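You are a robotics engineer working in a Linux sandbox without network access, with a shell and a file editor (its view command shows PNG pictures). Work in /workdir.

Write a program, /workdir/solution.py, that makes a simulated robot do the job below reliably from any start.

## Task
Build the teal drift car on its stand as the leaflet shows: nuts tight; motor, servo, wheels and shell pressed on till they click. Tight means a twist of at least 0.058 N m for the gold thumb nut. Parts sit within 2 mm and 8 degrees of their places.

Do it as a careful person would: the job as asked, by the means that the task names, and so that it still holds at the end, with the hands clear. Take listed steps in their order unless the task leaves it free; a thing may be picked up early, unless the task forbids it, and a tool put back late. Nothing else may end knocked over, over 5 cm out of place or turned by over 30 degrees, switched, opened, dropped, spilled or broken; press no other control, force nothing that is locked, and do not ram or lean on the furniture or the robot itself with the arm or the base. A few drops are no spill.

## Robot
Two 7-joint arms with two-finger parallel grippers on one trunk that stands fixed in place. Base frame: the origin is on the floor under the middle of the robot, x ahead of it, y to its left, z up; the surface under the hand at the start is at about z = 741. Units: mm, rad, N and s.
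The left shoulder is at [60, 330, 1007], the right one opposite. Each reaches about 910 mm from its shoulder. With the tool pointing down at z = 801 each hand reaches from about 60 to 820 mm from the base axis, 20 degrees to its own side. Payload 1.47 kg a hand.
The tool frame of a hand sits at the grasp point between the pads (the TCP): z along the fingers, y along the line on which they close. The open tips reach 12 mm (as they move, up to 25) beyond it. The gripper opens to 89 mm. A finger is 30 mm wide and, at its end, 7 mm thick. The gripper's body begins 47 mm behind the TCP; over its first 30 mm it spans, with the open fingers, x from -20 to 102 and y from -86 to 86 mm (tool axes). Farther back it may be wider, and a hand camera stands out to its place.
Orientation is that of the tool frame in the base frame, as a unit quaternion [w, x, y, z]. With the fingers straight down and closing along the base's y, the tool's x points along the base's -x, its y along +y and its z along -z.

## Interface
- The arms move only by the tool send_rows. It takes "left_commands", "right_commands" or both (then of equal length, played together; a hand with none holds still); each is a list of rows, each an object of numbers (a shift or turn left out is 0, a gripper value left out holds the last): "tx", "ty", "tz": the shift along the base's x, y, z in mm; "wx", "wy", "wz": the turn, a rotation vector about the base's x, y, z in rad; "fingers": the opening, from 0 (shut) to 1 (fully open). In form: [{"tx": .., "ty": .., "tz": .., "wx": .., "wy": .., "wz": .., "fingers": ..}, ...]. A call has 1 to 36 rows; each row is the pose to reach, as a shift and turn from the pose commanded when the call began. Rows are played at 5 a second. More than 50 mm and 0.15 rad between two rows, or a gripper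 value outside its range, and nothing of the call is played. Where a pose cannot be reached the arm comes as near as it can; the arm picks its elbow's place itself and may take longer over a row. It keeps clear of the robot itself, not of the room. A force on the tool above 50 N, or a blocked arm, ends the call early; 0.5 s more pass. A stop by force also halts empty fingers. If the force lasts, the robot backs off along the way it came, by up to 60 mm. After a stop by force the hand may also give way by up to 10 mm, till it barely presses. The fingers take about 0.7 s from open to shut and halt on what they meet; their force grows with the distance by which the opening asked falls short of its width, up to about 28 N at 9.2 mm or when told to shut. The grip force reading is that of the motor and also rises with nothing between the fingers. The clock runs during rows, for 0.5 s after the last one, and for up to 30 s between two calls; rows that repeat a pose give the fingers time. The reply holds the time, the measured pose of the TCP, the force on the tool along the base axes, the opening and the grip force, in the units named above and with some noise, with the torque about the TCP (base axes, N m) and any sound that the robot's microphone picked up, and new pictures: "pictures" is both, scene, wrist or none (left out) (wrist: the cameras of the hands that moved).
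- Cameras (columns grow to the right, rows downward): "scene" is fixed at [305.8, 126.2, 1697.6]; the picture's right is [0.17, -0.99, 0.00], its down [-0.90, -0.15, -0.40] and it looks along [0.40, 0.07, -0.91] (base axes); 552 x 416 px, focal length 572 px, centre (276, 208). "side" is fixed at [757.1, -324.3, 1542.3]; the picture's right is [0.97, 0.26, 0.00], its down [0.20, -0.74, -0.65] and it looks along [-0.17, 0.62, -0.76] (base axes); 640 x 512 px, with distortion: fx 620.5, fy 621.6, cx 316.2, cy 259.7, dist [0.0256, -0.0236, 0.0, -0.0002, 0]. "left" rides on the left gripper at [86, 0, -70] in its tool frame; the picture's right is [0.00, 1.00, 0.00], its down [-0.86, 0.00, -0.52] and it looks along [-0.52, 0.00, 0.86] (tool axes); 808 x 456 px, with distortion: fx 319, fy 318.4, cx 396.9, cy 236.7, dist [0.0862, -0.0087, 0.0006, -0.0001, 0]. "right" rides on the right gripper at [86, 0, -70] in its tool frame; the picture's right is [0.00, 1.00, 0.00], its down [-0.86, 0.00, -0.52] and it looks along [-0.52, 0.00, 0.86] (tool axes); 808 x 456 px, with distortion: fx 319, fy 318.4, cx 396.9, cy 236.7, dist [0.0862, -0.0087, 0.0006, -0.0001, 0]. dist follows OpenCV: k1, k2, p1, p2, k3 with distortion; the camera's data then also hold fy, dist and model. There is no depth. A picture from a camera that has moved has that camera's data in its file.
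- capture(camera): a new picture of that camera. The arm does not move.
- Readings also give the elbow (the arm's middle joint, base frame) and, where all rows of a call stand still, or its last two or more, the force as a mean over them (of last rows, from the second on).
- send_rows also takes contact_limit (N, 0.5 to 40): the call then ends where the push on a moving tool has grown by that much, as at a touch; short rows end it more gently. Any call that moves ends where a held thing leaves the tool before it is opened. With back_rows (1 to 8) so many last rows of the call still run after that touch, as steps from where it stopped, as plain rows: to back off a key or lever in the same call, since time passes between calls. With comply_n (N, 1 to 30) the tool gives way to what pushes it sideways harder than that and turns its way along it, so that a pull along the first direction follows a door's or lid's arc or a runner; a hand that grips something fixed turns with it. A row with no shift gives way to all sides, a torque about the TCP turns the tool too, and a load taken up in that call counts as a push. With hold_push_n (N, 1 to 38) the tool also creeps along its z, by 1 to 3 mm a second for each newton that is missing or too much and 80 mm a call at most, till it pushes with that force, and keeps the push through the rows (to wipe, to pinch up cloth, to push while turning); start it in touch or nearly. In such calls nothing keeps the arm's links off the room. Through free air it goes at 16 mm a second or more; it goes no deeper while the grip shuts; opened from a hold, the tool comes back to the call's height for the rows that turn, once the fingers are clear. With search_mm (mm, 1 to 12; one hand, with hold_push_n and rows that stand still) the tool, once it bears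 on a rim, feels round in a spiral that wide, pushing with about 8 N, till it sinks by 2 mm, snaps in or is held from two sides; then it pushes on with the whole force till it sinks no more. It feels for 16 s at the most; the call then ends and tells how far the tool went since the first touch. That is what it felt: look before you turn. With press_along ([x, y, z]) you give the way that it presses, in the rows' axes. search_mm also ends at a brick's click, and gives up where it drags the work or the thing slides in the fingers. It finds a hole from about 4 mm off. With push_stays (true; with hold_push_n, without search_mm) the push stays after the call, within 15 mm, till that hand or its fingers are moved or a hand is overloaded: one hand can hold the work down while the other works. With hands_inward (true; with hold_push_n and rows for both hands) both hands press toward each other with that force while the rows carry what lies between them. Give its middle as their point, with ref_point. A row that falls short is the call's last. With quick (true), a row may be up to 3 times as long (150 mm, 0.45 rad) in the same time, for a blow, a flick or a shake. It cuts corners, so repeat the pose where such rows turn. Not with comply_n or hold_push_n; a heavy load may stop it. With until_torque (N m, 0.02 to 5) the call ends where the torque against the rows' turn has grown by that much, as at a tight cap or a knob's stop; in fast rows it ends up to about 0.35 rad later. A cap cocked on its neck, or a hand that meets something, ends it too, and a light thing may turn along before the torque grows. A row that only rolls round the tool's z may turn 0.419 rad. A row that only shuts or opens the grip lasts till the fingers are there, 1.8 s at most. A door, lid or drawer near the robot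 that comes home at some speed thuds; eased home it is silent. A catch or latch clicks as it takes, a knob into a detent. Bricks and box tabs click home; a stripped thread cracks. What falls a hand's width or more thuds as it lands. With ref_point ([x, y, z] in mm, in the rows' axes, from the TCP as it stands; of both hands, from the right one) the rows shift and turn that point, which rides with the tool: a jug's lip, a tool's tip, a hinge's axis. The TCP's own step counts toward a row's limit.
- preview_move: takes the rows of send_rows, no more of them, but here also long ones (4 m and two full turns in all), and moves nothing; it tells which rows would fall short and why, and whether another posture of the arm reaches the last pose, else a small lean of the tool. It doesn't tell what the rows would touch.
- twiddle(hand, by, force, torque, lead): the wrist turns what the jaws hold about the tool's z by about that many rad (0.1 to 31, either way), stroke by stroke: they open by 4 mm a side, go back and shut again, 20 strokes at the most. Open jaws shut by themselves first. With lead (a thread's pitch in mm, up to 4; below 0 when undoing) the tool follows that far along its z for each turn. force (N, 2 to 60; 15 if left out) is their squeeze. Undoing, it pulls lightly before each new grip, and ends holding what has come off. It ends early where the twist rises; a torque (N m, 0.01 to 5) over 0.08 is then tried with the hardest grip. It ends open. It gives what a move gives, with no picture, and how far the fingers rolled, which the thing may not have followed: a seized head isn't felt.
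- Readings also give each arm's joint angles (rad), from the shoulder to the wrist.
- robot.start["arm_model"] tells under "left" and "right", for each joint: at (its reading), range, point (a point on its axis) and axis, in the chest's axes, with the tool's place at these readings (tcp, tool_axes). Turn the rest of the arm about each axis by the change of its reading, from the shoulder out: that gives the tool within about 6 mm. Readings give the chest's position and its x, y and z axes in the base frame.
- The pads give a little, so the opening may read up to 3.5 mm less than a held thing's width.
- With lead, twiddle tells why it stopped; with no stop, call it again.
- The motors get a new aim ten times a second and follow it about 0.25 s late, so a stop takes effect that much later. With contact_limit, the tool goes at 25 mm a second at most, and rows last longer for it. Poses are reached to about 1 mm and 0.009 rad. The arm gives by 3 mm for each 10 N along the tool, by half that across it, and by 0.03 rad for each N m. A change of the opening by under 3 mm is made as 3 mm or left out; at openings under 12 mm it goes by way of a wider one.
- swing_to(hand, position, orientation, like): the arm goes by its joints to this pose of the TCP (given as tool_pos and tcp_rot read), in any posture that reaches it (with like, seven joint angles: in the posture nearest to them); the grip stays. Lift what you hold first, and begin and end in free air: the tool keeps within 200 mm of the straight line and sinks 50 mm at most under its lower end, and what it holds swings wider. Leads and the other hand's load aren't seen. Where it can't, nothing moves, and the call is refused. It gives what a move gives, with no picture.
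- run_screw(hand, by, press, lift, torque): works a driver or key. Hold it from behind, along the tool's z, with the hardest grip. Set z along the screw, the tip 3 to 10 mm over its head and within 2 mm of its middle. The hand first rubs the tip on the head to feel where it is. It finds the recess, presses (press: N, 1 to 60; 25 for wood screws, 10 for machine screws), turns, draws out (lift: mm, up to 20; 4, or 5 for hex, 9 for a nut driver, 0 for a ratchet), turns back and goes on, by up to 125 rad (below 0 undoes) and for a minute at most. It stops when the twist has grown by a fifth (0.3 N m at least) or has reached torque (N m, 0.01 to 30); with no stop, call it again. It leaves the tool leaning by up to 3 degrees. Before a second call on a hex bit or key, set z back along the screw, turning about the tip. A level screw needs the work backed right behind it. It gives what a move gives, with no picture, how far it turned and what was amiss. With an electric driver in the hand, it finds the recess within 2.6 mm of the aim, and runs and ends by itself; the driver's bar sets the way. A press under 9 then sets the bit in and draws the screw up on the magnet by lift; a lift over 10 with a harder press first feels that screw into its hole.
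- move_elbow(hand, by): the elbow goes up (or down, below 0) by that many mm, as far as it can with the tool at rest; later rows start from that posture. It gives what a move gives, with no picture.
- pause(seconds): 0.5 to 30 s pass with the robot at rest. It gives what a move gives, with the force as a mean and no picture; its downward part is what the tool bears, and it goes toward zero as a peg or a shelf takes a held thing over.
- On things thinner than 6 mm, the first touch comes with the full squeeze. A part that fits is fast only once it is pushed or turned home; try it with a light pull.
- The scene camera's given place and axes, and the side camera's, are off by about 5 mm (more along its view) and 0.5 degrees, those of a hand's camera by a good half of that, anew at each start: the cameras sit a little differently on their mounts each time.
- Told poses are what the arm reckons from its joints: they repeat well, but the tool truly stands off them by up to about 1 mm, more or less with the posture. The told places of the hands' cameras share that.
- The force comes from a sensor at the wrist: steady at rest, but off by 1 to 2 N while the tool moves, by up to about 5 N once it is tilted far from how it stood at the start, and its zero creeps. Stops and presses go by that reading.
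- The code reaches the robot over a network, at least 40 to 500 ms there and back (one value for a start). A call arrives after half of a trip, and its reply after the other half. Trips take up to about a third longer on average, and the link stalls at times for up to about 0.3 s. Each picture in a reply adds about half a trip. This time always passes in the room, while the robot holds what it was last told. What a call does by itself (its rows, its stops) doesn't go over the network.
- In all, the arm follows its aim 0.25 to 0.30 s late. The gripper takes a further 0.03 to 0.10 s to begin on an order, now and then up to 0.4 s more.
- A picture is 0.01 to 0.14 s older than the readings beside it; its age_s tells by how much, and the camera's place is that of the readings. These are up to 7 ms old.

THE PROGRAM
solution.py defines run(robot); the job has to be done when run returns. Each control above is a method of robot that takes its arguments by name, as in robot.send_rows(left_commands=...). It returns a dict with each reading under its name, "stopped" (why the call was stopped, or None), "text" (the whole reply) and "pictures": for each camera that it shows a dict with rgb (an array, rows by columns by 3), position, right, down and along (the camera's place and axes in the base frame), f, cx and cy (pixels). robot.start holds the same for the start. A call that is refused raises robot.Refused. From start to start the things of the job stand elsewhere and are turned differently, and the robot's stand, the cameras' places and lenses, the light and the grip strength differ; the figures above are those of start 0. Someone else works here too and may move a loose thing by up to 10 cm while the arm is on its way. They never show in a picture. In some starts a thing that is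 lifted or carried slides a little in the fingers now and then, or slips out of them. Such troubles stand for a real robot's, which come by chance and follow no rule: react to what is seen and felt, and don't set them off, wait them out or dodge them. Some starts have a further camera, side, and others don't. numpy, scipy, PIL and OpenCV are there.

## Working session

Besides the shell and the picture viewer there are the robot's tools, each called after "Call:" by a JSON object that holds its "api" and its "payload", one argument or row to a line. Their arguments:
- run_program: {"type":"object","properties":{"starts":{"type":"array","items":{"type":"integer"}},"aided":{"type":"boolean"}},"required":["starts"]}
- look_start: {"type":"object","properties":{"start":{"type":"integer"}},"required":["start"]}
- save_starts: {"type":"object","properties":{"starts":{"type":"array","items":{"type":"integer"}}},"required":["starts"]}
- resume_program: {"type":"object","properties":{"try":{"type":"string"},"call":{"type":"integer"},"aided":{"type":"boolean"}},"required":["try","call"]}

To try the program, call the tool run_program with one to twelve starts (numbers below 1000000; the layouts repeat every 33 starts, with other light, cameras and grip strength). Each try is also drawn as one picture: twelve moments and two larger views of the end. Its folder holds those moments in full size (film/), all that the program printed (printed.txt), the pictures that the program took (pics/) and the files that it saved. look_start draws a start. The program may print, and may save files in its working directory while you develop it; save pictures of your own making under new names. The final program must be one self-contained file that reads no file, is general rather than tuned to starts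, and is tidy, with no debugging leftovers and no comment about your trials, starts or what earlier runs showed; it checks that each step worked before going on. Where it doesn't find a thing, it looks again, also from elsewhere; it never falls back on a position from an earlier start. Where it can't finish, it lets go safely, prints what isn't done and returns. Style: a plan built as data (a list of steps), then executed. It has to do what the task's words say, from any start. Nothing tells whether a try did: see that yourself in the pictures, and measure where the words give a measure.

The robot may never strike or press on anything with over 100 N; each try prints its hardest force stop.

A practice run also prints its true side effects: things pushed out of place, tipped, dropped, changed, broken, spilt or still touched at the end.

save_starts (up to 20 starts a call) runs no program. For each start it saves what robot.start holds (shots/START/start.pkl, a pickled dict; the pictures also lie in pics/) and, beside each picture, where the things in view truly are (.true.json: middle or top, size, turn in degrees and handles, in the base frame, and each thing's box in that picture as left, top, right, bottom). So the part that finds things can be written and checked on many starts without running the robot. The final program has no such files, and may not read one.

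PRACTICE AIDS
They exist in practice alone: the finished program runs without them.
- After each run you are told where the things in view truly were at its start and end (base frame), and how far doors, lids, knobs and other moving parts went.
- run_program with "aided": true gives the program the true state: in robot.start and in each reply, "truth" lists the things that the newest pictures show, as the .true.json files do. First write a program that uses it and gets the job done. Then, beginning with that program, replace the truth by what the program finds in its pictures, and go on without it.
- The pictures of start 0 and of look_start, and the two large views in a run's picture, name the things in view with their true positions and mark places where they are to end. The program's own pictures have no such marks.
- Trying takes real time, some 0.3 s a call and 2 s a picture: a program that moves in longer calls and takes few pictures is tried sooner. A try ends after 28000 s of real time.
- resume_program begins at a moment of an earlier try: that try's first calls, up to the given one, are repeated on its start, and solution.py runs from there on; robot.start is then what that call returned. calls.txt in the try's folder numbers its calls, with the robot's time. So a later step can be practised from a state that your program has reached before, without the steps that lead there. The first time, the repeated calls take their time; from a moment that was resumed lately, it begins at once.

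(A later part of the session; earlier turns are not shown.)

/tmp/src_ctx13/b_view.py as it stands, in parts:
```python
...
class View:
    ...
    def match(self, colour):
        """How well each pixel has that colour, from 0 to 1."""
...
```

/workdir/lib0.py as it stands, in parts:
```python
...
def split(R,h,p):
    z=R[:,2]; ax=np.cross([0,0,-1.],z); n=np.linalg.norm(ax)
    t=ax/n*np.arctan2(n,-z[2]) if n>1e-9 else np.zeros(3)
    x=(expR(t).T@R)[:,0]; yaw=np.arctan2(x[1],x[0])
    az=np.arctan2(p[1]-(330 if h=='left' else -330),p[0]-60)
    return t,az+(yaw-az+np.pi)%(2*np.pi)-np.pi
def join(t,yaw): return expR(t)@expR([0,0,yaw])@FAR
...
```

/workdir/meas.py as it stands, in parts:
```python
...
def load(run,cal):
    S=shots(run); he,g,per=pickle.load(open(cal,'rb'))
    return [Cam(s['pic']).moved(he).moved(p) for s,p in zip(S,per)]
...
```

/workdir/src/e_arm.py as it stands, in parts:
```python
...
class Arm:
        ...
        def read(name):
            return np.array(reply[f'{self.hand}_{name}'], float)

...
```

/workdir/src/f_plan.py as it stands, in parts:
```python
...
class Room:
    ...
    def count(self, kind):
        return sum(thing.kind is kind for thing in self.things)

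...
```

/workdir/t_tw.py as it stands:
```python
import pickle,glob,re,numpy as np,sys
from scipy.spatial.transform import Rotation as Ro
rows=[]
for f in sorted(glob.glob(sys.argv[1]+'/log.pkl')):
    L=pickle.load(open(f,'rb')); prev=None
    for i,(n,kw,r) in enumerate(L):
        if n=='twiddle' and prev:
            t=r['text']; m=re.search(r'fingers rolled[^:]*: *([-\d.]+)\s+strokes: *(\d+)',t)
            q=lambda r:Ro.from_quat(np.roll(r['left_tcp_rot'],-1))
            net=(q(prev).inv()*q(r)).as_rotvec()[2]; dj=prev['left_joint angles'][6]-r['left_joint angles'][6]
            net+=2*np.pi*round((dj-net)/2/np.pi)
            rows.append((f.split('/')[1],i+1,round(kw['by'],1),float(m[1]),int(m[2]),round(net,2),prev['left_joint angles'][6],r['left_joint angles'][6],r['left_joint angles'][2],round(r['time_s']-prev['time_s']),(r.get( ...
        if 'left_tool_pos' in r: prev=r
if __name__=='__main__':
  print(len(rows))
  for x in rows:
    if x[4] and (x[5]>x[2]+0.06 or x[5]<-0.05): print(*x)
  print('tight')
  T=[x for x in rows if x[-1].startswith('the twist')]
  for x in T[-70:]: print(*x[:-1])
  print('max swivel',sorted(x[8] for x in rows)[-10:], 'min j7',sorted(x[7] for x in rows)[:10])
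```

Call:
{"api": "run_program", "payload": {
  "starts": [259,232,233,234,235,236,237,238]
}}

```text
start 259: the program ran to its end; ended at 1340 s after 561 calls; force stops 0; side effects: none; picture: runs/045_start259/film.png
truly, at the start (base frame, mm): green speed controller middle [652.0, 41.0, 747.0], turned 118.0 degrees; yellow battery middle [665.0, 357.0, 747.0], turned 35.0 degrees; pink foam bumper middle [728.0, 306.0, 747.0], turned 82.0 degrees; red top deck middle [771.0, 66.0, 754.0], turned -95.0 degrees; orange kit motor middle [677.0, 438.0, 750.0], turned 116.0 degrees; blue steering servo middle [765.0, 204.0, 749.0], turned 120.0 degrees; gold thumb nut middle [797.0, -30.0, 748.0], turned 63.0 degrees; gold thumb nut middle [800.0, 14.0, 748.0], turned 55.0 degrees; white-spoked kit wheel middle [586.0, 304.0, 758.0], turned -7.0 degrees; white-spoked kit wheel middle [630.0, 298.0, 758.0], turned -7.0 degrees; white-spoked kit wheel middle [541.0, 60.0, 758.0], turned 180.0 degrees; white-spoked kit wheel middle [585.0, 60.0, 758.0], turned 180.0 degrees; teal body shell middle [604.0, -65.0, 764.0], turned -69.0 degrees; green start lamp middle [540.0, -340.0, 755.0], turned -81.0 degrees; wheel rack middle [563.0, 60.0, 746.0], turned -90.0 degrees; red start lamp middle [608.0, -310.0, 755.0], turned -84.0 degrees
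truly, at the end (base frame, mm): green speed controller middle [669.0, 125.0, 804.0], turned -89.0 degrees; yellow battery middle [650.0, 125.0, 804.0], turned -89.0 degrees; pink foam bumper middle [588.0, 124.0, 804.0], turned 91.0 degrees; red top deck middle [659.0, 125.0, 812.0], turned -89.0 degrees; orange kit motor middle [718.0, 124.0, 807.0], turned -89.0 degrees; blue steering servo middle [623.0, 125.0, 806.0], turned -89.0 degrees; gold thumb nut middle [683.0, 125.0, 819.0], turned 90.0 degrees; gold thumb nut middle [636.0, 125.0, 819.0], turned 109.0 degrees; white-spoked kit wheel middle [609.0, 151.0, 806.0], turned 1.0 degrees; white-spoked kit wheel middle [700.0, 152.0, 806.0], turned -179.0 degrees; white-spoked kit wheel middle [701.0, 99.0, 806.0], turned 1.0 degrees; white-spoked kit wheel middle [610.0, 98.0, 806.0], turned -179.0 degrees; teal body shell middle [654.0, 125.0, 823.0], turned -90.0 degrees; wheel rack middle [609.0, 300.0, 746.0], turned -97.0 degrees; kit chassis middle [655.0, 125.0, 810.0], turned -89.0 degrees; wheel rack middle [564.0, 60.0, 746.0], turned -90.0 degrees
press the motor in: the motor cannot be taken where it lies

start 232: the program ran to its end; ended at 1112 s after 523 calls; force stops 0; side effects: none; picture: runs/045_start232/film.png
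truly, at the start (base frame, mm): green speed controller middle [426.0, 123.0, 745.0], turned -82.0 degrees; yellow battery middle [564.0, 231.0, 747.0], turned -132.0 degrees; pink foam bumper middle [585.0, 174.0, 747.0], turned 162.0 degrees; red top deck middle [768.0, 29.0, 754.0], turned -56.0 degrees; orange kit motor middle [662.0, 54.0, 750.0], turned 17.0 degrees; blue steering servo middle [679.0, 333.0, 749.0], turned -33.0 degrees; gold thumb nut middle [800.0, 168.0, 748.0], turned 114.0 degrees; gold thumb nut middle [619.0, 62.0, 748.0], turned -23.0 degrees; white-spoked kit wheel middle [660.0, 208.0, 758.0], turned -25.0 degrees; white-spoked kit wheel middle [700.0, 190.0, 758.0], turned -25.0 degrees; white-spoked kit wheel middle [612.0, 9.0, 758.0], turned 175.0 degrees; white-spoked kit wheel middle [656.0, 5.0, 758.0], turned 175.0 degrees; teal body shell middle [641.0, -109.0, 764.0], turned 50.0 degrees; kit chassis middle [655.0, 125.0, 810.0], turned -90.0 degrees; green start lamp middle [540.0, -340.0, 755.0], turned -81.0 degrees; red start lamp middle [608.0, -310.0, 755.0], turned -84.0 degrees
truly, at the end (base frame, mm): green speed controller middle [669.0, 125.0, 804.0], turned 90.0 degrees; yellow battery middle [650.0, 125.0, 804.0], turned 90.0 degrees; pink foam bumper middle [588.0, 125.0, 804.0], turned 90.0 degrees; red top deck middle [661.0, 125.0, 812.0], turned 89.0 degrees; orange kit motor middle [718.0, 123.0, 807.0], turned -90.0 degrees; blue steering servo middle [624.0, 125.0, 806.0], turned -90.0 degrees; gold thumb nut middle [683.0, 125.0, 819.0], turned 111.0 degrees; gold thumb nut middle [637.0, 125.0, 819.0], turned -119.0 degrees; white-spoked kit wheel middle [701.0, 151.0, 806.0], turned 180.0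 degrees; white-spoked kit wheel middle [610.0, 151.0, 806.0], turned 180.0 degrees; white-spoked kit wheel middle [701.0, 99.0, 806.0], turned 1.0 degrees; white-spoked kit wheel middle [610.0, 99.0, 806.0], turned 180.0 degrees; teal body shell middle [654.0, 125.0, 823.0], turned -90.0 degrees; blue gantry beam middle [552.0, -575.0, 755.0], turned -90.0 degrees; kit chassis middle [656.0, 125.0, 810.0], turned -90.0 degrees; wheel rack middle [680.0, 199.0, 746.0], turned -115.0 degrees

start 233: the program ran to its end; ended at 1089 s after 525 calls; force stops 0; side effects: none; picture: runs/045_start233/film.png
truly, at the start (base frame, mm): green speed controller middle [432.0, 151.0, 745.0], turned -16.0 degrees; yellow battery middle [513.0, 244.0, 747.0], turned -61.0 degrees; pink foam bumper middle [765.0, 465.0, 747.0], turned -36.0 degrees; red top deck middle [680.0, 72.0, 754.0], turned -120.0 degrees; orange kit motor middle [550.0, 140.0, 750.0], turned -116.0 degrees; blue steering servo middle [663.0, 284.0, 749.0], turned 61.0 degrees; gold thumb nut middle [759.0, 369.0, 748.0], turned 22.0 degrees; gold thumb nut middle [448.0, -11.0, 746.0], turned 179.0 degrees; white-spoked kit wheel middle [563.0, 345.0, 758.0], turned -12.0 degrees; white-spoked kit wheel middle [606.0, 335.0, 758.0], turned -12.0 degrees; white-spoked kit wheel middle [590.0, 13.0, 758.0], turned -176.0 degrees; white-spoked kit wheel middle [634.0, 16.0, 758.0], turned -176.0 degrees; teal body shell middle [779.0, 237.0, 764.0], turned 178.0 degrees; wheel rack middle [611.0, 14.0, 746.0], turned -86.0 degrees; kit chassis middle [655.0, 175.0, 810.0], turned -90.0 degrees; green start lamp middle [540.0, -290.0, 755.0], turned -81.0 degrees
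truly, at the end (base frame, mm): green speed controller middle [669.0, 176.0, 804.0], turned 90.0 degrees; yellow battery middle [650.0, 176.0, 804.0], turned 90.0 degrees; pink foam bumper middle [588.0, 175.0, 804.0], turned 89.0 degrees; red top deck middle [660.0, 175.0, 812.0], turned -90.0 degrees; orange kit motor middle [718.0, 173.0, 807.0], turned -90.0 degrees; blue steering servo middle [624.0, 176.0, 806.0], turned -91.0 degrees; gold thumb nut middle [637.0, 176.0, 819.0], turned 93.0 degrees; gold thumb nut middle [683.0, 175.0, 819.0], turned -169.0 degrees; white-spoked kit wheel middle [610.0, 149.0, 806.0], turned 180.0 degrees; white-spoked kit wheel middle [701.0, 149.0, 806.0], turned 180.0 degrees; white-spoked kit wheel middle [610.0, 202.0, 806.0], turned 0.0 degrees; white-spoked kit wheel middle [701.0, 202.0, 806.0], turned 0.0 degrees; teal body shell middle [654.0, 175.0, 823.0], turned -90.0 degrees; wheel rack middle [583.0, 340.0, 746.0], turned -102.0 degrees; blue gantry beam middle [552.0, -525.0, 755.0], turned -90.0 degrees; kit chassis middle [656.0, 175.0, 810.0], turned -90.0 degrees

start 234: the program ran to its end; ended at 1257 s after 540 calls; force stops 0; side effects: none; picture: runs/045_start234/film.png
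truly, at the start (base frame, mm): green speed controller middle [790.0, 350.0, 747.0], turned 44.0 degrees; yellow battery middle [730.0, 230.0, 747.0], turned 30.0 degrees; pink foam bumper middle [684.0, 363.0, 747.0], turned 2.0 degrees; red top deck middle [763.0, 13.0, 754.0], turned -80.0 degrees; orange kit motor middle [777.0, 306.0, 750.0], turned 10.0 degrees; blue steering servo middle [709.0, 299.0, 749.0], turned -173.0 degrees; gold thumb nut middle [761.0, 159.0, 748.0], turned 22.0 degrees; gold thumb nut middle [793.0, 112.0, 748.0], turned -16.0 degrees; white-spoked kit wheel middle [536.0, 274.0, 758.0], turned 14.0 degrees; white-spoked kit wheel middle [579.0, 285.0, 758.0], turned 14.0 degrees; white-spoked kit wheel middle [587.0, 73.0, 758.0], turned 147.0 degrees; white-spoked kit wheel middle [623.0, 49.0, 758.0], turned 147.0 degrees; teal body shell middle [601.0, -60.0, 764.0], turned 70.0 degrees; wheel rack middle [604.0, 61.0, 746.0], turned -123.0 degrees; kit chassis middle [655.0, 125.0, 810.0], turned -90.0 degrees
truly, at the end (base frame, mm): green speed controller middle [668.0, 126.0, 804.0], turned -90.0 degrees; yellow battery middle [650.0, 125.0, 804.0], turned -90.0 degrees; pink foam bumper middle [588.0, 126.0, 804.0], turned -90.0 degrees; red top deck middle [660.0, 125.0, 812.0], turned -89.0 degrees; orange kit motor middle [718.0, 123.0, 807.0], turned -90.0 degrees; blue steering servo middle [624.0, 125.0, 806.0], turned -90.0 degrees; gold thumb nut middle [637.0, 125.0, 819.0], turned -147.0 degrees; gold thumb nut middle [683.0, 125.0, 819.0], turned -33.0 degrees; white-spoked kit wheel middle [610.0, 152.0, 806.0], turned 0.0 degrees; white-spoked kit wheel middle [701.0, 152.0, 806.0], turned 0.0 degrees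; white-spoked kit wheel middle [701.0, 99.0, 806.0], turned 180.0 degrees; white-spoked kit wheel middle [610.0, 99.0, 806.0], turned -180.0 degrees; teal body shell middle [654.0, 125.0, 823.0], turned -90.0 degrees; wheel rack middle [557.0, 279.0, 746.0], turned -76.0 degrees; kit chassis middle [656.0, 125.0, 810.0], turned -90.0 degrees; wheel rack middle [604.0, 61.0, 746.0], turned -123.0 degrees
press the motor in: the part slipped out of the fingers

start 235: the program ran to its end; ended at 1185 s after 560 calls; force stops 0; side effects: none; picture: runs/045_start235/film.png
truly, at the start (base frame, mm): green speed controller middle [519.0, 103.0, 747.0], turned 11.0 degrees; yellow battery middle [754.0, 68.0, 747.0], turned 42.0 degrees; pink foam bumper middle [566.0, 147.0, 747.0], turned -59.0 degrees; red top deck middle [759.0, -2.0, 754.0], turned -82.0 degrees; orange kit motor middle [627.0, 55.0, 750.0], turned 140.0 degrees; blue steering servo middle [649.0, 169.0, 749.0], turned -167.0 degrees; gold thumb nut middle [653.0, 280.0, 748.0], turned -140.0 degrees; gold thumb nut middle [559.0, 90.0, 748.0], turned 69.0 degrees; white-spoked kit wheel middle [547.0, 233.0, 758.0], turned -5.0 degrees; white-spoked kit wheel middle [591.0, 229.0, 758.0], turned -5.0 degrees; white-spoked kit wheel middle [537.0, -39.0, 758.0], turned -161.0 degrees; white-spoked kit wheel middle [579.0, -24.0, 758.0], turned -161.0 degrees; teal body shell middle [707.0, -74.0, 764.0], turned 84.0 degrees; wheel rack middle [568.0, 231.0, 746.0], turned -95.0 degrees; wheel rack middle [557.0, -32.0, 746.0], turned -71.0 degrees; kit chassis middle [655.0, 125.0, 810.0], turned -90.0 degrees
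truly, at the end (base frame, mm): green speed controller middle [669.0, 125.0, 804.0], turned -91.0 degrees; yellow battery middle [650.0, 125.0, 804.0], turned 90.0 degrees; pink foam bumper middle [588.0, 126.0, 804.0], turned 90.0 degrees; red top deck middle [660.0, 126.0, 812.0], turned -90.0 degrees; orange kit motor middle [718.0, 123.0, 807.0], turned -90.0 degrees; gold thumb nut middle [637.0, 125.0, 819.0], turned -93.0 degrees; gold thumb nut middle [683.0, 125.0, 819.0], turned 37.0 degrees; white-spoked kit wheel middle [701.0, 151.0, 806.0], turned 180.0 degrees; white-spoked kit wheel middle [610.0, 152.0, 806.0], turned 180.0 degrees; white-spoked kit wheel middle [610.0, 99.0, 806.0], turned 180.0 degrees; white-spoked kit wheel middle [701.0, 99.0, 806.0], turned 0.0 degrees; teal body shell middle [654.0, 125.0, 823.0], turned -90.0 degrees; wheel rack middle [570.0, 231.0, 746.0], turned -95.0 degrees; kit chassis middle [656.0, 125.0, 810.0], turned -90.0 degrees; wheel rack middle [559.0, -31.0, 746.0], turned -71.0 degrees; red start lamp middle [608.0, -310.0, 755.0], turned -84.0 degrees

start 236: the program ran to its end; ended at 1339 s after 577 calls; force stops 0; side effects: none; picture: runs/045_start236/film.png
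truly, at the start (base frame, mm): green speed controller middle [659.0, 481.0, 747.0], turned 27.0 degrees; yellow battery middle [629.0, 381.0, 747.0], turned -78.0 degrees; pink foam bumper middle [796.0, 214.0, 747.0], turned 110.0 degrees; red top deck middle [797.0, 62.0, 754.0], turned -90.0 degrees; orange kit motor middle [753.0, 228.0, 750.0], turned -123.0 degrees; blue steering servo middle [644.0, 332.0, 749.0], turned 12.0 degrees; gold thumb nut middle [702.0, 63.0, 748.0], turned 40.0 degrees; gold thumb nut middle [896.0, 296.0, 746.0], turned 136.0 degrees; white-spoked kit wheel middle [630.0, 269.0, 758.0], turned -34.0 degrees; white-spoked kit wheel middle [666.0, 244.0, 758.0], turned -34.0 degrees; white-spoked kit wheel middle [581.0, 92.0, 758.0], turned 176.0 degrees; white-spoked kit wheel middle [625.0, 89.0, 758.0], turned 176.0 degrees; teal body shell middle [799.0, -63.0, 764.0], turned -127.0 degrees; wheel rack middle [603.0, 91.0, 746.0], turned -94.0 degrees; wheel rack middle [648.0, 257.0, 746.0], turned -124.0 degrees; kit chassis middle [705.0, 175.0, 810.0], turned -90.0 degrees
truly, at the end (base frame, mm): green speed controller middle [718.0, 175.0, 804.0], turned 91.0 degrees; yellow battery middle [700.0, 175.0, 804.0], turned -90.0 degrees; pink foam bumper middle [638.0, 175.0, 804.0], turned 91.0 degrees; red top deck middle [709.0, 175.0, 812.0], turned -89.0 degrees; blue steering servo middle [674.0, 175.0, 806.0], turned -89.0 degrees; gold thumb nut middle [687.0, 175.0, 819.0], turned -48.0 degrees; gold thumb nut middle [733.0, 175.0, 819.0], turned 106.0 degrees; white-spoked kit wheel middle [659.0, 201.0, 806.0], turned 1.0 degrees; white-spoked kit wheel middle [750.0, 202.0, 806.0], turned 1.0 degrees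; white-spoked kit wheel middle [751.0, 149.0, 806.0], turned -180.0 degrees; white-spoked kit wheel middle [660.0, 149.0, 806.0], turned 1.0 degrees; teal body shell middle [704.0, 175.0, 823.0], turned -90.0 degrees; wheel rack middle [648.0, 257.0, 746.0], turned -124.0 degrees; kit chassis middle [706.0, 175.0, 810.0], turned -89.0 degrees; wheel rack middle [603.0, 91.0, 746.0], turned -94.0 degrees; green start lamp middle [590.0, -290.0, 755.0], turned -81.0 degrees
press the motor in: the motor is not where it was

start 237: the program ran to its end; ended at 1300 s after 585 calls; force stops 0; side effects: none; picture: runs/045_start237/film.png
truly, at the start (base frame, mm): green speed controller middle [513.0, 239.0, 747.0], turned 13.0 degrees; yellow battery middle [672.0, 47.0, 747.0], turned 92.0 degrees; pink foam bumper middle [587.0, 309.0, 747.0], turned 99.0 degrees; red top deck middle [717.0, -13.0, 754.0], turned -90.0 degrees; orange kit motor middle [604.0, -78.0, 750.0], turned -156.0 degrees; blue steering servo middle [705.0, 212.0, 749.0], turned -123.0 degrees; gold thumb nut middle [805.0, 231.0, 748.0], turned -51.0 degrees; gold thumb nut middle [511.0, 59.0, 748.0], turned -12.0 degrees; white-spoked kit wheel middle [603.0, 240.0, 758.0], turned -26.0 degrees; white-spoked kit wheel middle [642.0, 221.0, 758.0], turned -26.0 degrees; white-spoked kit wheel middle [548.0, 17.0, 758.0], turned 176.0 degrees; white-spoked kit wheel middle [592.0, 14.0, 758.0], turned 176.0 degrees; teal body shell middle [785.0, -140.0, 764.0], turned -14.0 degrees; kit chassis middle [655.0, 125.0, 810.0], turned -90.0 degrees; wheel rack middle [622.0, 231.0, 746.0], turned -116.0 degrees; wheel rack middle [570.0, 15.0, 746.0], turned -94.0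 degrees
truly, at the end (base frame, mm): green speed controller middle [669.0, 126.0, 804.0], turned -90.0 degrees; yellow battery middle [650.0, 126.0, 804.0], turned -90.0 degrees; pink foam bumper middle [588.0, 125.0, 804.0], turned 90.0 degrees; red top deck middle [660.0, 125.0, 812.0], turned -90.0 degrees; orange kit motor middle [718.0, 123.0, 807.0], turned -90.0 degrees; blue steering servo middle [624.0, 125.0, 806.0], turned -90.0 degrees; gold thumb nut middle [683.0, 125.0, 819.0], turned -53.0 degrees; gold thumb nut middle [637.0, 125.0, 819.0], turned -109.0 degrees; white-spoked kit wheel middle [610.0, 151.0, 806.0], turned 0.0 degrees; white-spoked kit wheel middle [701.0, 151.0, 806.0], turned 180.0 degrees; white-spoked kit wheel middle [610.0, 99.0, 806.0], turned 180.0 degrees; white-spoked kit wheel middle [701.0, 99.0, 806.0], turned 180.0 degrees; teal body shell middle [654.0, 125.0, 823.0], turned -90.0 degrees; wheel rack middle [623.0, 230.0, 746.0], turned -116.0 degrees; blue gantry beam middle [552.0, -575.0, 755.0], turned -90.0 degrees; kit chassis middle [656.0, 125.0, 810.0], turned -90.0 degrees
press the servo in: the servo is not where it was

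start 238: the program ran to its end; ended at 1057 s after 507 calls; force stops 0; side effects: none; picture: runs/045_start238/film.png
truly, at the start (base frame, mm): green speed controller middle [707.0, 221.0, 747.0], turned 103.0 degrees; yellow battery middle [545.0, 136.0, 747.0], turned 45.0 degrees; pink foam bumper middle [570.0, 402.0, 747.0], turned 81.0 degrees; red top deck middle [744.0, 43.0, 754.0], turned -111.0 degrees; orange kit motor middle [634.0, 239.0, 750.0], turned -113.0 degrees; blue steering servo middle [668.0, 372.0, 749.0], turned 93.0 degrees; gold thumb nut middle [711.0, 365.0, 748.0], turned -169.0 degrees; gold thumb nut middle [461.0, 46.0, 746.0], turned 47.0 degrees; white-spoked kit wheel middle [627.0, 317.0, 758.0], turned -23.0 degrees; white-spoked kit wheel middle [668.0, 300.0, 758.0], turned -23.0 degrees; white-spoked kit wheel middle [624.0, 21.0, 758.0], turned -171.0 degrees; white-spoked kit wheel middle [667.0, 28.0, 758.0], turned -171.0 degrees; teal body shell middle [544.0, -121.0, 764.0], turned 131.0 degrees; kit chassis middle [655.0, 125.0, 810.0], turned -90.0 degrees; wheel rack middle [645.0, 24.0, 746.0], turned -80.0 degrees
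truly, at the end (base frame, mm): green speed controller middle [669.0, 125.0, 804.0], turned 90.0 degrees; yellow battery middle [650.0, 125.0, 804.0], turned -89.0 degrees; pink foam bumper middle [588.0, 125.0, 804.0], turned -90.0 degrees; red top deck middle [660.0, 125.0, 812.0], turned -90.0 degrees; orange kit motor middle [718.0, 123.0, 807.0], turned -90.0 degrees; blue steering servo middle [624.0, 125.0, 806.0], turned -90.0 degrees; gold thumb nut middle [683.0, 125.0, 819.0], turned 6.0 degrees; gold thumb nut middle [637.0, 125.0, 819.0], turned 166.0 degrees; white-spoked kit wheel middle [610.0, 151.0, 806.0], turned -180.0 degrees; white-spoked kit wheel middle [701.0, 151.0, 806.0], turned 0.0 degrees; white-spoked kit wheel middle [610.0, 99.0, 806.0], turned -180.0 degrees; white-spoked kit wheel middle [701.0, 99.0, 806.0], turned 0.0 degrees; teal body shell middle [654.0, 125.0, 823.0], turned -90.0 degrees; wheel rack middle [647.0, 309.0, 746.0], turned -113.0 degrees; kit chassis middle [656.0, 125.0, 810.0], turned -90.0 degrees; green start lamp middle [540.0, -340.0, 755.0], turned -81.0 degrees
```

```bash
cd /workdir && cat > audit.py <<'EOF'
import pickle,glob,re,sys,numpy as np
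from collections import Counter
for d in sorted(glob.glob(sys.argv[1])):
    try: L=pickle.load(open(d+'/log.pkl','rb'))
    except Exception: print(d,'no log'); continue
    N=open(d+'/notes.txt').read()
    heard=Counter(w for n,kw,r in L for w in re.findall('[a-z]+',str(r.get('heard') or '')))
    F=max((np.linalg.norm(r['left_wrist_force']),i+1) for i,(n,kw,r) in enumerate(L) if 'left_wrist_force' in r)
    odd=Counter(re.sub(r'[-\d.]+','#',l)[:60] for n,kw,r in L for l in r.get('text','').split('\n') if not re.match(r'(left|right)_|time_s|chest|fingers rolled|strokes|stops so far|left joints allow|right joints allow|heard|pic|$',l) and 'contact' not in l and 'rose to' not in l and 'grown' not in l)
    probes=[len(re.findall('felt',blk)) for blk in N.split('== ')[1:]]
    tight=sum('rose to the torque' in (r.get('stopped') or '') for n,kw,r in L)
    print(d[5:],dict(heard),'tight',tight,'F %.0f@%d'%F,'probes',''.join(map(str,probes)),'noroom',N.count('no room'),'noway',N.count('NOWAY'),'insp',N.count(' inspect '))
    if '-v' in sys.argv:
        for k,v in odd.items(): print('     ',v,k)
EOF
python audit.py 'runs/04[45]*'; python audit.py 'runs/045*23[4-6]' -v; python t_tw.py 'runs/045*' | (head -3; tail -1)
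```

```text
044_start224 {'snap': 7} tight 4 F 19@490 probes 1111111111111 noroom 0 noway 0 insp 15
044_start225 {'snap': 7} tight 4 F 20@390 probes 1111111111111 noroom 0 noway 0 insp 15
044_start226 {'snap': 2} tight 0 F 19@103 probes 1111111 noroom 0 noway 0 insp 7
044_start227 {'snap': 7} tight 4 F 22@507 probes 1111111111111 noroom 0 noway 0 insp 15
044_start228 {'snap': 7} tight 4 F 22@542 probes 1111111111111 noroom 0 noway 1 insp 15
044_start229 {'snap': 7} tight 4 F 22@388 probes 1111111111111 noroom 0 noway 0 insp 15
044_start230 {'snap': 7} tight 4 F 24@449 probes 1111111111111 noroom 0 noway 0 insp 15
044_start231 {'snap': 7} tight 4 F 23@507 probes 1111111111112 noroom 0 noway 0 insp 15
045_start232 {'snap': 7} tight 4 F 20@429 probes 1111111111111 noroom 0 noway 0 insp 15
045_start233 {'snap': 7} tight 4 F 19@83 probes 1111111111111 noroom 0 noway 0 insp 16
045_start234 {'snap': 7} tight 4 F 23@507 probes 1111111111111 noroom 0 noway 0 insp 15
045_start235 {'snap': 7} tight 4 F 20@528 probes 1111111111111 noroom 0 noway 0 insp 15
045_start236 {'snap': 7} tight 4 F 19@513 probes 1111111111111 noroom 0 noway 0 insp 15
045_start237 {'snap': 7} tight 4 F 20@455 probes 1111111111111 noroom 0 noway 0 insp 15
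045_start238 {'snap': 7} tight 4 F 22@475 probes 1111111111111 noroom 0 noway 0 insp 15
045_start259 {'snap': 7} tight 4 F 19@463 probes 1111111121111 noroom 0 noway 0 insp 15
045_start234 {'snap': 7} tight 4 F 23@507 probes 1111111111111 noroom 0 noway 0 insp 15
      94 taken
      1 stopped in row # (left hand): the held thing left the tool; 
      14 stopped in row # (left hand): the force on the tool changed 
045_start235 {'snap': 7} tight 4 F 20@528 probes 1111111111111 noroom 0 noway 0 insp 15
      91 taken
      17 stopped in row # (left hand): the force on the tool changed 
045_start236 {'snap': 7} tight 4 F 19@513 probes 1111111111111 noroom 0 noway 0 insp 15
      98 taken
      15 stopped in row # (left hand): the force on the tool changed 
435
tight
045_start232 254 2.8 1.466 3 1.8 1.899 0.241 0.077 14
```

```bash
cd /workdir && grep -B4 -A3 NOWAY runs/044_start228/notes.txt | cut -c1-240; grep -B3 -A12 'TROUBLE' runs/044_start231/notes.txt | cut -c1-200; grep -A3 'TROUBLE' runs/044_start227/notes.txt runs/045_start234/notes.txt | cut -c1-200
```

```text
[15 25s] car [655.4  125.96 796.87] [ 0.22 -0.03  0.03] 0.76
[27 66s]   examined wheel [565.63 191.7  758.21] [565.9  191.4  758.34] [-91.34   2.31   1.13] 0.63
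[39 88s]   examined wheel [609.81 190.41 758.23] [610.09 190.39 758.16] [  -3.99 -125.6  -127.97] 0.63
[53 112s]   examined wheel [653.82  58.76 754.26] [653.99  57.66 758.55] [ -11.52 -120.55  120.19] 0.61
[62 129s]   NOWAY a move was refused (it found no way there; nothing moved) [ 0.47  0.48  0.    2.05 -1.15  0.33 -0.64] [ 0.65  0.95  0.    1.14 -0.47  1.38  1.42]
[71 144s]   examined wheel [610.26  68.07 754.39] [611.08  67.02 758.59] [ 90.17  -5.16 -13.57] 0.64
[71 144s] stock wheel(566,192,758) wheel(610,190,758) wheel(654,58,759 TIPPED) wheel(611,67,759 TIPPED) MISSING ['rack']
[71 144s]  take motor left at [471.67 224.35 747.97] cost 1.3 axis 0 off 3 depth 3.0 tilt 0 open +12
[281 510s]   near [ 0.1   0.13 -0.    0.    0.   -0.02] 1.00
[281 510s]   shows 0.82
[282 512s]   down [-0.23 -0.05  0.08 -0.03  0.31  0.17] [0.  0.  0.1] None
[286 518s] TROUBLE the part slipped out of the fingers
[311 553s]   examined nut [691.29 256.1  748.04] [696.5  233.69 751.16] [  0.33  85.04 158.51] 0.00
[311 553s]    suspect 0.73 [691.14 255.78 750.35]
[311 553s]    suspect 0.31 [593.89 284.94 748.35]
[311 553s]    suspect 0.29 [650.95 189.38 812.46]
[311 553s]    suspect 0.27 [690.73   1.   747.35]
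[311 553s]    suspect 0.26 [615.18  -2.88 750.35]
[311 553s]    suspect 0.24 [649.79 160.77 811.46]
[311 553s]    suspect 0.23 [518.97 270.24 749.35]
[311 553s]    suspect 0.23 [655.71  -0.95 749.35]
[311 553s]    suspect 0.21 [687.69 218.11 797.46]
[311 553s]    suspect 0.20 [553.22 277.17 748.35]
[311 553s]    suspect 0.17 [691.46 199.02 822.46]
runs/044_start227/notes.txt:[24 57s] TROUBLE the part slipped out of the fingers
runs/044_start227/notes.txt-[49 108s]   examined motor [750.1  349.34 749.54] [750.   349.29 741.53] [ -0.03  -0.01 -95.06] 0.68
runs/044_start227/notes.txt-[49 108s] stock motor(750,349,749) MISSING []
runs/044_start227/notes.txt-[49 108s]  take motor left at [750.01 349.3  749.43] cost 1.7 axis 0 off 3 depth 3.0 tilt 0 open +12
--
runs/045_start234/notes.txt:[23 51s] TROUBLE the part slipped out of the fingers
runs/045_start234/notes.txt-[46 98s]   examined motor [774.16 306.18 749.85] [774.21 305.97 742.02] [-0.02 -0.01 10.53] 0.61
runs/045_start234/notes.txt-[46 98s] stock motor(774,306,750) MISSING []
runs/045_start234/notes.txt-[46 98s]  take motor left at [774.21 305.98 749.91] cost 1.8 axis 0 off 3 depth 3.0 tilt 0 open +12
```

Call:
{"api": "run_program", "payload": {
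  "starts": [239,240,241,242,243,244,245,246]
}}

```text
start 239: the program ran to its end; ended at 1164 s after 517 calls; force stops 0; side effects: none; picture: runs/046_start239/film.png
truly, at the start (base frame, mm): green speed controller middle [567.0, 162.0, 747.0], turned -148.0 degrees; yellow battery middle [751.0, 316.0, 747.0], turned 40.0 degrees; pink foam bumper middle [617.0, 64.0, 747.0], turned -83.0 degrees; red top deck middle [691.0, 35.0, 754.0], turned -108.0 degrees; orange kit motor middle [760.0, 240.0, 750.0], turned 171.0 degrees; blue steering servo middle [435.0, 181.0, 747.0], turned 35.0 degrees; gold thumb nut middle [426.0, -23.0, 746.0], turned -61.0 degrees; gold thumb nut middle [743.0, 128.0, 748.0], turned -8.0 degrees; white-spoked kit wheel middle [611.0, 244.0, 758.0], turned 2.0 degrees; white-spoked kit wheel middle [655.0, 245.0, 758.0], turned 2.0 degrees; white-spoked kit wheel middle [653.0, -62.0, 758.0], turned -175.0 degrees; white-spoked kit wheel middle [697.0, -58.0, 758.0], turned -175.0 degrees; teal body shell middle [624.0, -196.0, 764.0], turned -136.0 degrees; kit chassis middle [656.0, 125.0, 810.0], turned -90.0 degrees; wheel rack middle [632.0, 245.0, 746.0], turned -88.0 degrees; green start lamp middle [540.0, -340.0, 755.0], turned -81.0 degrees
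truly, at the end (base frame, mm): green speed controller middle [669.0, 125.0, 804.0], turned 90.0 degrees; yellow battery middle [651.0, 125.0, 804.0], turned -90.0 degrees; pink foam bumper middle [588.0, 125.0, 804.0], turned -90.0 degrees; red top deck middle [660.0, 125.0, 812.0], turned 90.0 degrees; orange kit motor middle [718.0, 123.0, 807.0], turned -90.0 degrees; blue steering servo middle [624.0, 125.0, 806.0], turned -90.0 degrees; gold thumb nut middle [637.0, 125.0, 819.0], turned -52.0 degrees; gold thumb nut middle [683.0, 125.0, 819.0], turned 172.0 degrees; white-spoked kit wheel middle [701.0, 151.0, 806.0], turned 0.0 degrees; white-spoked kit wheel middle [610.0, 151.0, 806.0], turned 0.0 degrees; white-spoked kit wheel middle [610.0, 99.0, 806.0], turned 180.0 degrees; white-spoked kit wheel middle [701.0, 99.0, 806.0], turned 0.0 degrees; teal body shell middle [654.0, 125.0, 823.0], turned -90.0 degrees; wheel rack middle [634.0, 245.0, 746.0], turned -88.0 degrees; blue gantry beam middle [552.0, -575.0, 755.0], turned -90.0 degrees; kit chassis middle [656.0, 125.0, 810.0], turned -90.0 degrees

start 240: the program ran to its end; ended at 1129 s after 514 calls; force stops 0; side effects: none; picture: runs/046_start240/film.png
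truly, at the start (base frame, mm): green speed controller middle [702.0, 273.0, 747.0], turned 139.0 degrees; yellow battery middle [499.0, 123.0, 747.0], turned -172.0 degrees; pink foam bumper middle [636.0, 335.0, 747.0], turned -65.0 degrees; red top deck middle [761.0, -12.0, 754.0], turned -64.0 degrees; orange kit motor middle [627.0, 402.0, 750.0], turned -14.0 degrees; blue steering servo middle [564.0, 247.0, 749.0], turned -1.0 degrees; gold thumb nut middle [465.0, 87.0, 746.0], turned 121.0 degrees; gold thumb nut middle [772.0, 61.0, 748.0], turned 174.0 degrees; white-spoked kit wheel middle [626.0, 185.0, 758.0], turned 4.0 degrees; white-spoked kit wheel middle [670.0, 187.0, 758.0], turned 4.0 degrees; white-spoked kit wheel middle [547.0, 29.0, 758.0], turned -171.0 degrees; white-spoked kit wheel middle [590.0, 36.0, 758.0], turned -171.0 degrees; teal body shell middle [669.0, -159.0, 764.0], turned -155.0 degrees; kit chassis middle [655.0, 125.0, 810.0], turned -90.0 degrees
truly, at the end (base frame, mm): green speed controller middle [669.0, 125.0, 804.0], turned -90.0 degrees; yellow battery middle [650.0, 125.0, 804.0], turned 91.0 degrees; pink foam bumper middle [588.0, 124.0, 804.0], turned -89.0 degrees; red top deck middle [660.0, 125.0, 812.0], turned -90.0 degrees; orange kit motor middle [718.0, 124.0, 807.0], turned -89.0 degrees; blue steering servo middle [624.0, 125.0, 806.0], turned -89.0 degrees; gold thumb nut middle [637.0, 125.0, 819.0], turned -86.0 degrees; gold thumb nut middle [683.0, 125.0, 819.0], turned -179.0 degrees; white-spoked kit wheel middle [700.0, 152.0, 806.0], turned -179.0 degrees; white-spoked kit wheel middle [609.0, 151.0, 806.0], turned -179.0 degrees; teal body shell middle [654.0, 125.0, 823.0],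 turned -89.0 degrees; kit chassis middle [656.0, 125.0, 810.0], turned -89.0 degrees; wheel rack middle [649.0, 186.0, 746.0], turned -86.0 degrees; wheel rack middle [569.0, 32.0, 746.0], turned -81.0 degrees; green start lamp middle [540.0, -340.0, 755.0], turned -81.0 degrees; yellow start lamp middle [593.0, -375.0, 755.0], turned -95.0 degrees

start 241: the program ran to its end; ended at 1107 s after 554 calls; force stops 0; side effects: none; picture: runs/046_start241/film.png
truly, at the start (base frame, mm): green speed controller middle [742.0, 143.0, 747.0], turned 83.0 degrees; yellow battery middle [631.0, 383.0, 747.0], turned 174.0 degrees; pink foam bumper middle [726.0, 45.0, 747.0], turned 87.0 degrees; red top deck middle [761.0, -10.0, 754.0], turned -99.0 degrees; orange kit motor middle [432.0, 151.0, 748.0], turned 176.0 degrees; blue steering servo middle [558.0, 120.0, 749.0], turned 171.0 degrees; gold thumb nut middle [755.0, 105.0, 748.0], turned -89.0 degrees; gold thumb nut middle [622.0, -30.0, 748.0], turned 162.0 degrees; white-spoked kit wheel middle [549.0, 277.0, 758.0], turned -14.0 degrees; white-spoked kit wheel middle [591.0, 266.0, 758.0], turned -14.0 degrees; white-spoked kit wheel middle [626.0, 20.0, 758.0], turned -168.0 degrees; white-spoked kit wheel middle [669.0, 30.0, 758.0], turned -168.0 degrees; teal body shell middle [584.0, -143.0, 764.0], turned 95.0 degrees; wheel rack middle [569.0, 271.0, 746.0], turned -104.0 degrees; green start lamp middle [540.0, -340.0, 755.0], turned -81.0 degrees; wheel rack middle [647.0, 25.0, 746.0], turned -78.0 degrees
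truly, at the end (base frame, mm): green speed controller middle [669.0, 124.0, 804.0], turned 90.0 degrees; yellow battery middle [650.0, 124.0, 804.0], turned -90.0 degrees; pink foam bumper middle [588.0, 124.0, 804.0], turned 90.0 degrees; red top deck middle [660.0, 125.0, 812.0], turned -91.0 degrees; orange kit motor middle [718.0, 123.0, 807.0], turned -90.0 degrees; blue steering servo middle [624.0, 125.0, 806.0], turned -90.0 degrees; gold thumb nut middle [683.0, 125.0, 819.0], turned 101.0 degrees; gold thumb nut middle [637.0, 125.0, 819.0], turned -156.0 degrees; white-spoked kit wheel middle [701.0, 151.0, 806.0], turned 0.0 degrees; white-spoked kit wheel middle [610.0, 151.0, 806.0], turned 0.0 degrees; white-spoked kit wheel middle [610.0, 98.0, 806.0], turned 180.0 degrees; white-spoked kit wheel middle [701.0, 99.0, 806.0], turned -180.0 degrees; teal body shell middle [654.0, 125.0, 823.0], turned -90.0 degrees; wheel rack middle [570.0, 271.0, 746.0], turned -105.0 degrees; kit chassis middle [656.0, 125.0, 810.0], turned -90.0 degrees; green start lamp middle [540.0, -340.0, 755.0], turned -81.0 degrees
press the motor in: the motor is not where it was

start 242: the program ran to its end; ended at 1085 s after 544 calls; force stops 0; side effects: none; picture: runs/046_start242/film.png
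truly, at the start (base frame, mm): green speed controller middle [758.0, 61.0, 747.0], turned -21.0 degrees; yellow battery middle [600.0, 371.0, 747.0], turned -100.0 degrees; pink foam bumper middle [479.0, 281.0, 746.0], turned 136.0 degrees; red top deck middle [783.0, 9.0, 754.0], turned -129.0 degrees; orange kit motor middle [780.0, -97.0, 750.0], turned -135.0 degrees; blue steering servo middle [611.0, 209.0, 749.0], turned 164.0 degrees; gold thumb nut middle [461.0, -6.0, 746.0], turned -99.0 degrees; gold thumb nut middle [721.0, -175.0, 748.0], turned 172.0 degrees; white-spoked kit wheel middle [578.0, 307.0, 758.0], turned -27.0 degrees; white-spoked kit wheel middle [617.0, 287.0, 758.0], turned -27.0 degrees; white-spoked kit wheel middle [586.0, 66.0, 758.0], turned 147.0 degrees; white-spoked kit wheel middle [623.0, 42.0, 758.0], turned 147.0 degrees; teal body shell middle [615.0, -95.0, 764.0], turned -3.0 degrees; kit chassis middle [656.0, 125.0, 810.0], turned -90.0 degrees
truly, at the end (base frame, mm): green speed controller middle [668.0, 126.0, 804.0], turned 91.0 degrees; yellow battery middle [650.0, 125.0, 804.0], turned 91.0 degrees; pink foam bumper middle [588.0, 125.0, 804.0], turned 90.0 degrees; red top deck middle [660.0, 125.0, 812.0], turned -90.0 degrees; orange kit motor middle [718.0, 124.0, 807.0], turned -90.0 degrees; blue steering servo middle [623.0, 125.0, 806.0], turned -89.0 degrees; gold thumb nut middle [636.0, 125.0, 819.0], turned 78.0 degrees; gold thumb nut middle [683.0, 125.0, 819.0], turned -180.0 degrees; white-spoked kit wheel middle [700.0, 152.0, 806.0], turned -180.0 degrees; white-spoked kit wheel middle [609.0, 151.0, 806.0], turned 1.0 degrees; white-spoked kit wheel middle [610.0, 99.0, 806.0],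 turned -180.0 degrees; white-spoked kit wheel middle [701.0, 99.0, 806.0], turned -180.0 degrees; teal body shell middle [654.0, 125.0, 823.0], turned -90.0 degrees; wheel rack middle [598.0, 297.0, 746.0], turned -117.0 degrees; blue gantry beam middle [552.0, -575.0, 755.0], turned -90.0 degrees; kit chassis middle [655.0, 125.0, 810.0], turned -90.0 degrees

start 243: the program ran to its end; ended at 1250 s after 559 calls; force stops 0; side effects: none; picture: runs/046_start243/film.png
truly, at the start (base frame, mm): green speed controller middle [573.0, 151.0, 747.0], turned -146.0 degrees; yellow battery middle [629.0, 184.0, 747.0], turned 46.0 degrees; pink foam bumper middle [680.0, 387.0, 747.0], turned 61.0 degrees; red top deck middle [800.0, 91.0, 754.0], turned -85.0 degrees; orange kit motor middle [851.0, -15.0, 750.0], turned -91.0 degrees; blue steering servo middle [854.0, 232.0, 749.0], turned 88.0 degrees; gold thumb nut middle [803.0, 311.0, 748.0], turned 109.0 degrees; gold thumb nut middle [736.0, 273.0, 748.0], turned -131.0 degrees; white-spoked kit wheel middle [605.0, 332.0, 758.0], turned 3.0 degrees; white-spoked kit wheel middle [649.0, 334.0, 758.0], turned 3.0 degrees; white-spoked kit wheel middle [633.0, 123.0, 758.0], turned 153.0 degrees; white-spoked kit wheel middle [672.0, 103.0, 758.0], turned 153.0 degrees; teal body shell middle [678.0, -98.0, 764.0], turned 58.0 degrees; wheel rack middle [627.0, 333.0, 746.0], turned -87.0 degrees; kit chassis middle [705.0, 225.0, 810.0], turned -90.0 degrees; green start lamp middle [590.0, -240.0, 755.0], turned -81.0 degrees
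truly, at the end (base frame, mm): green speed controller middle [718.0, 225.0, 804.0], turned 90.0 degrees; yellow battery middle [700.0, 225.0, 804.0], turned -89.0 degrees; pink foam bumper middle [638.0, 226.0, 804.0], turned -90.0 degrees; red top deck middle [710.0, 225.0, 812.0], turned -91.0 degrees; orange kit motor middle [768.0, 223.0, 807.0], turned -90.0 degrees; blue steering servo middle [674.0, 225.0, 806.0], turned -90.0 degrees; white-spoked kit wheel middle [751.0, 251.0, 806.0], turned 0.0 degrees; white-spoked kit wheel middle [660.0, 251.0, 806.0], turned 180.0 degrees; white-spoked kit wheel middle [660.0, 199.0, 806.0], turned 180.0 degrees; white-spoked kit wheel middle [751.0, 199.0, 806.0], turned 0.0 degrees; teal body shell middle [704.0, 225.0, 823.0], turned -90.0 degrees; wheel rack middle [627.0, 333.0, 746.0], turned -87.0 degrees; blue gantry beam middle [602.0, -475.0, 755.0], turned -90.0 degrees; kit chassis middle [706.0, 225.0, 810.0], turned -90.0 degrees; wheel rack middle [653.0, 112.0, 746.0], turned -117.0 degrees

start 244: the program ran to its end; ended at 1083 s after 551 calls; force stops 0; side effects: none; picture: runs/046_start244/film.png
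truly, at the start (base frame, mm): green speed controller middle [712.0, 328.0, 747.0], turned -93.0 degrees; yellow battery middle [719.0, 387.0, 747.0], turned 95.0 degrees; pink foam bumper middle [788.0, 212.0, 747.0], turned 34.0 degrees; red top deck middle [695.0, -3.0, 754.0], turned -86.0 degrees; orange kit motor middle [778.0, 125.0, 750.0], turned -46.0 degrees; blue steering servo middle [801.0, 276.0, 749.0], turned -127.0 degrees; gold thumb nut middle [819.0, 128.0, 748.0], turned 144.0 degrees; gold thumb nut middle [555.0, -3.0, 748.0], turned 117.0 degrees; white-spoked kit wheel middle [684.0, 234.0, 758.0], turned -30.0 degrees; white-spoked kit wheel middle [722.0, 212.0, 758.0], turned -30.0 degrees; white-spoked kit wheel middle [686.0, 68.0, 758.0], turned 167.0 degrees; white-spoked kit wheel middle [729.0, 58.0, 758.0], turned 167.0 degrees; teal body shell middle [710.0, -125.0, 764.0], turned -39.0 degrees; kit chassis middle [655.0, 125.0, 810.0], turned -90.0 degrees; green start lamp middle [540.0, -340.0, 755.0], turned -81.0 degrees; deck rest middle [695.0, -3.0, 747.0], turned -86.0 degrees
truly, at the end (base frame, mm): green speed controller middle [668.0, 126.0, 804.0], turned -90.0 degrees; yellow battery middle [650.0, 125.0, 804.0], turned 90.0 degrees; pink foam bumper middle [588.0, 126.0, 804.0], turned 90.0 degrees; red top deck middle [659.0, 126.0, 812.0], turned 89.0 degrees; orange kit motor middle [718.0, 123.0, 807.0], turned -90.0 degrees; blue steering servo middle [623.0, 126.0, 806.0], turned -91.0 degrees; gold thumb nut middle [683.0, 125.0, 819.0], turned 137.0 degrees; gold thumb nut middle [636.0, 126.0, 819.0], turned 38.0 degrees; white-spoked kit wheel middle [609.0, 100.0, 806.0], turned 0.0 degrees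; white-spoked kit wheel middle [700.0, 152.0, 806.0], turned 178.0 degrees; white-spoked kit wheel middle [609.0, 152.0, 806.0], turned 0.0 degrees; white-spoked kit wheel middle [700.0, 99.0, 806.0], turned 180.0 degrees; teal body shell middle [654.0, 126.0, 823.0], turned -90.0 degrees; blue gantry beam middle [552.0, -575.0, 755.0], turned -90.0 degrees; kit chassis middle [655.0, 126.0, 810.0], turned -90.0 degrees; green start lamp middle [540.0, -340.0, 755.0], turned -81.0 degrees

start 245: the program ran to its end; ended at 1206 s after 549 calls; force stops 0; side effects: none; picture: runs/046_start245/film.png
truly, at the start (base frame, mm): green speed controller middle [713.0, 78.0, 747.0], turned 17.0 degrees; yellow battery middle [669.0, -9.0, 747.0], turned -107.0 degrees; pink foam bumper middle [491.0, 303.0, 747.0], turned -118.0 degrees; red top deck middle [774.0, 22.0, 754.0], turned -99.0 degrees; orange kit motor middle [725.0, 340.0, 750.0], turned 5.0 degrees; blue steering servo middle [800.0, 99.0, 749.0], turned 104.0 degrees; gold thumb nut middle [777.0, 217.0, 748.0], turned 124.0 degrees; gold thumb nut middle [677.0, -98.0, 748.0], turned -75.0 degrees; white-spoked kit wheel middle [575.0, 261.0, 758.0], turned -17.0 degrees; white-spoked kit wheel middle [617.0, 248.0, 758.0], turned -17.0 degrees; white-spoked kit wheel middle [537.0, 26.0, 758.0], turned -169.0 degrees; white-spoked kit wheel middle [580.0, 34.0, 758.0], turned -169.0 degrees; teal body shell middle [756.0, -134.0, 764.0], turned 19.0 degrees; wheel rack middle [558.0, 30.0, 746.0], turned -79.0 degrees; kit chassis middle [655.0, 125.0, 810.0], turned -90.0 degrees; wheel rack middle [596.0, 255.0, 746.0], turned -107.0 degrees
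truly, at the end (base frame, mm): green speed controller middle [668.0, 125.0, 804.0], turned 89.0 degrees; yellow battery middle [650.0, 125.0, 804.0], turned -90.0 degrees; pink foam bumper middle [588.0, 125.0, 804.0], turned 90.0 degrees; red top deck middle [659.0, 124.0, 812.0], turned -90.0 degrees; orange kit motor middle [718.0, 123.0, 807.0], turned -90.0 degrees; blue steering servo middle [623.0, 125.0, 806.0], turned -90.0 degrees; gold thumb nut middle [636.0, 125.0, 819.0], turned -11.0 degrees; gold thumb nut middle [683.0, 125.0, 819.0], turned -56.0 degrees; white-spoked kit wheel middle [609.0, 151.0, 806.0], turned 0.0 degrees; white-spoked kit wheel middle [700.0, 151.0, 806.0], turned 1.0 degrees; white-spoked kit wheel middle [609.0, 99.0, 806.0], turned 0.0 degrees; white-spoked kit wheel middle [700.0, 99.0, 806.0], turned 0.0 degrees; teal body shell middle [654.0, 125.0, 823.0], turned -90.0 degrees; wheel rack middle [597.0, 255.0, 746.0], turned -107.0 degrees; kit chassis middle [655.0, 125.0, 810.0], turned -90.0 degrees; wheel rack middle [559.0, 30.0, 746.0], turned -79.0 degrees

start 246: the program ran to its end; ended at 1191 s after 592 calls; force stops 0; side effects: none; picture: runs/046_start246/film.png
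truly, at the start (base frame, mm): green speed controller middle [743.0, 428.0, 747.0], turned 60.0 degrees; yellow battery middle [767.0, 245.0, 747.0], turned -103.0 degrees; pink foam bumper middle [772.0, 372.0, 747.0], turned 158.0 degrees; red top deck middle [617.0, 36.0, 754.0], turned -51.0 degrees; orange kit motor middle [734.0, 318.0, 750.0], turned 57.0 degrees; blue steering servo middle [812.0, 123.0, 749.0], turned 173.0 degrees; gold thumb nut middle [726.0, -11.0, 748.0], turned -172.0 degrees; gold thumb nut middle [752.0, 34.0, 748.0], turned -173.0 degrees; white-spoked kit wheel middle [594.0, 252.0, 758.0], turned -30.0 degrees; white-spoked kit wheel middle [632.0, 230.0, 758.0], turned -30.0 degrees; white-spoked kit wheel middle [628.0, -37.0, 758.0], turned 147.0 degrees; white-spoked kit wheel middle [664.0, -61.0, 758.0], turned 147.0 degrees; teal body shell middle [603.0, -168.0, 764.0], turned 116.0 degrees; kit chassis middle [656.0, 125.0, 810.0], turned -90.0 degrees; wheel rack middle [612.0, 242.0, 746.0], turned -120.0 degrees
truly, at the end (base frame, mm): green speed controller middle [668.0, 125.0, 804.0], turned -89.0 degrees; yellow battery middle [650.0, 125.0, 804.0], turned -90.0 degrees; pink foam bumper middle [588.0, 125.0, 804.0], turned 90.0 degrees; red top deck middle [660.0, 125.0, 812.0], turned 90.0 degrees; orange kit motor middle [718.0, 124.0, 807.0], turned -89.0 degrees; blue steering servo middle [623.0, 125.0, 806.0], turned -90.0 degrees; gold thumb nut middle [683.0, 125.0, 819.0], turned -140.0 degrees; gold thumb nut middle [636.0, 125.0, 819.0], turned 108.0 degrees; white-spoked kit wheel middle [609.0, 151.0, 806.0], turned 1.0 degrees; white-spoked kit wheel middle [700.0, 152.0, 806.0], turned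 -180.0 degrees; white-spoked kit wheel middle [610.0, 98.0, 806.0], turned 1.0 degrees; white-spoked kit wheel middle [701.0, 99.0, 806.0], turned -179.0 degrees; teal body shell middle [654.0, 125.0, 823.0], turned -89.0 degrees; wheel rack middle [614.0, 241.0, 746.0], turned -120.0 degrees; kit chassis middle [655.0, 125.0, 810.0], turned -89.0 degrees; green start lamp middle [540.0, -340.0, 755.0], turned -81.0 degrees
set the battery in: the part slipped out of the fingers
```

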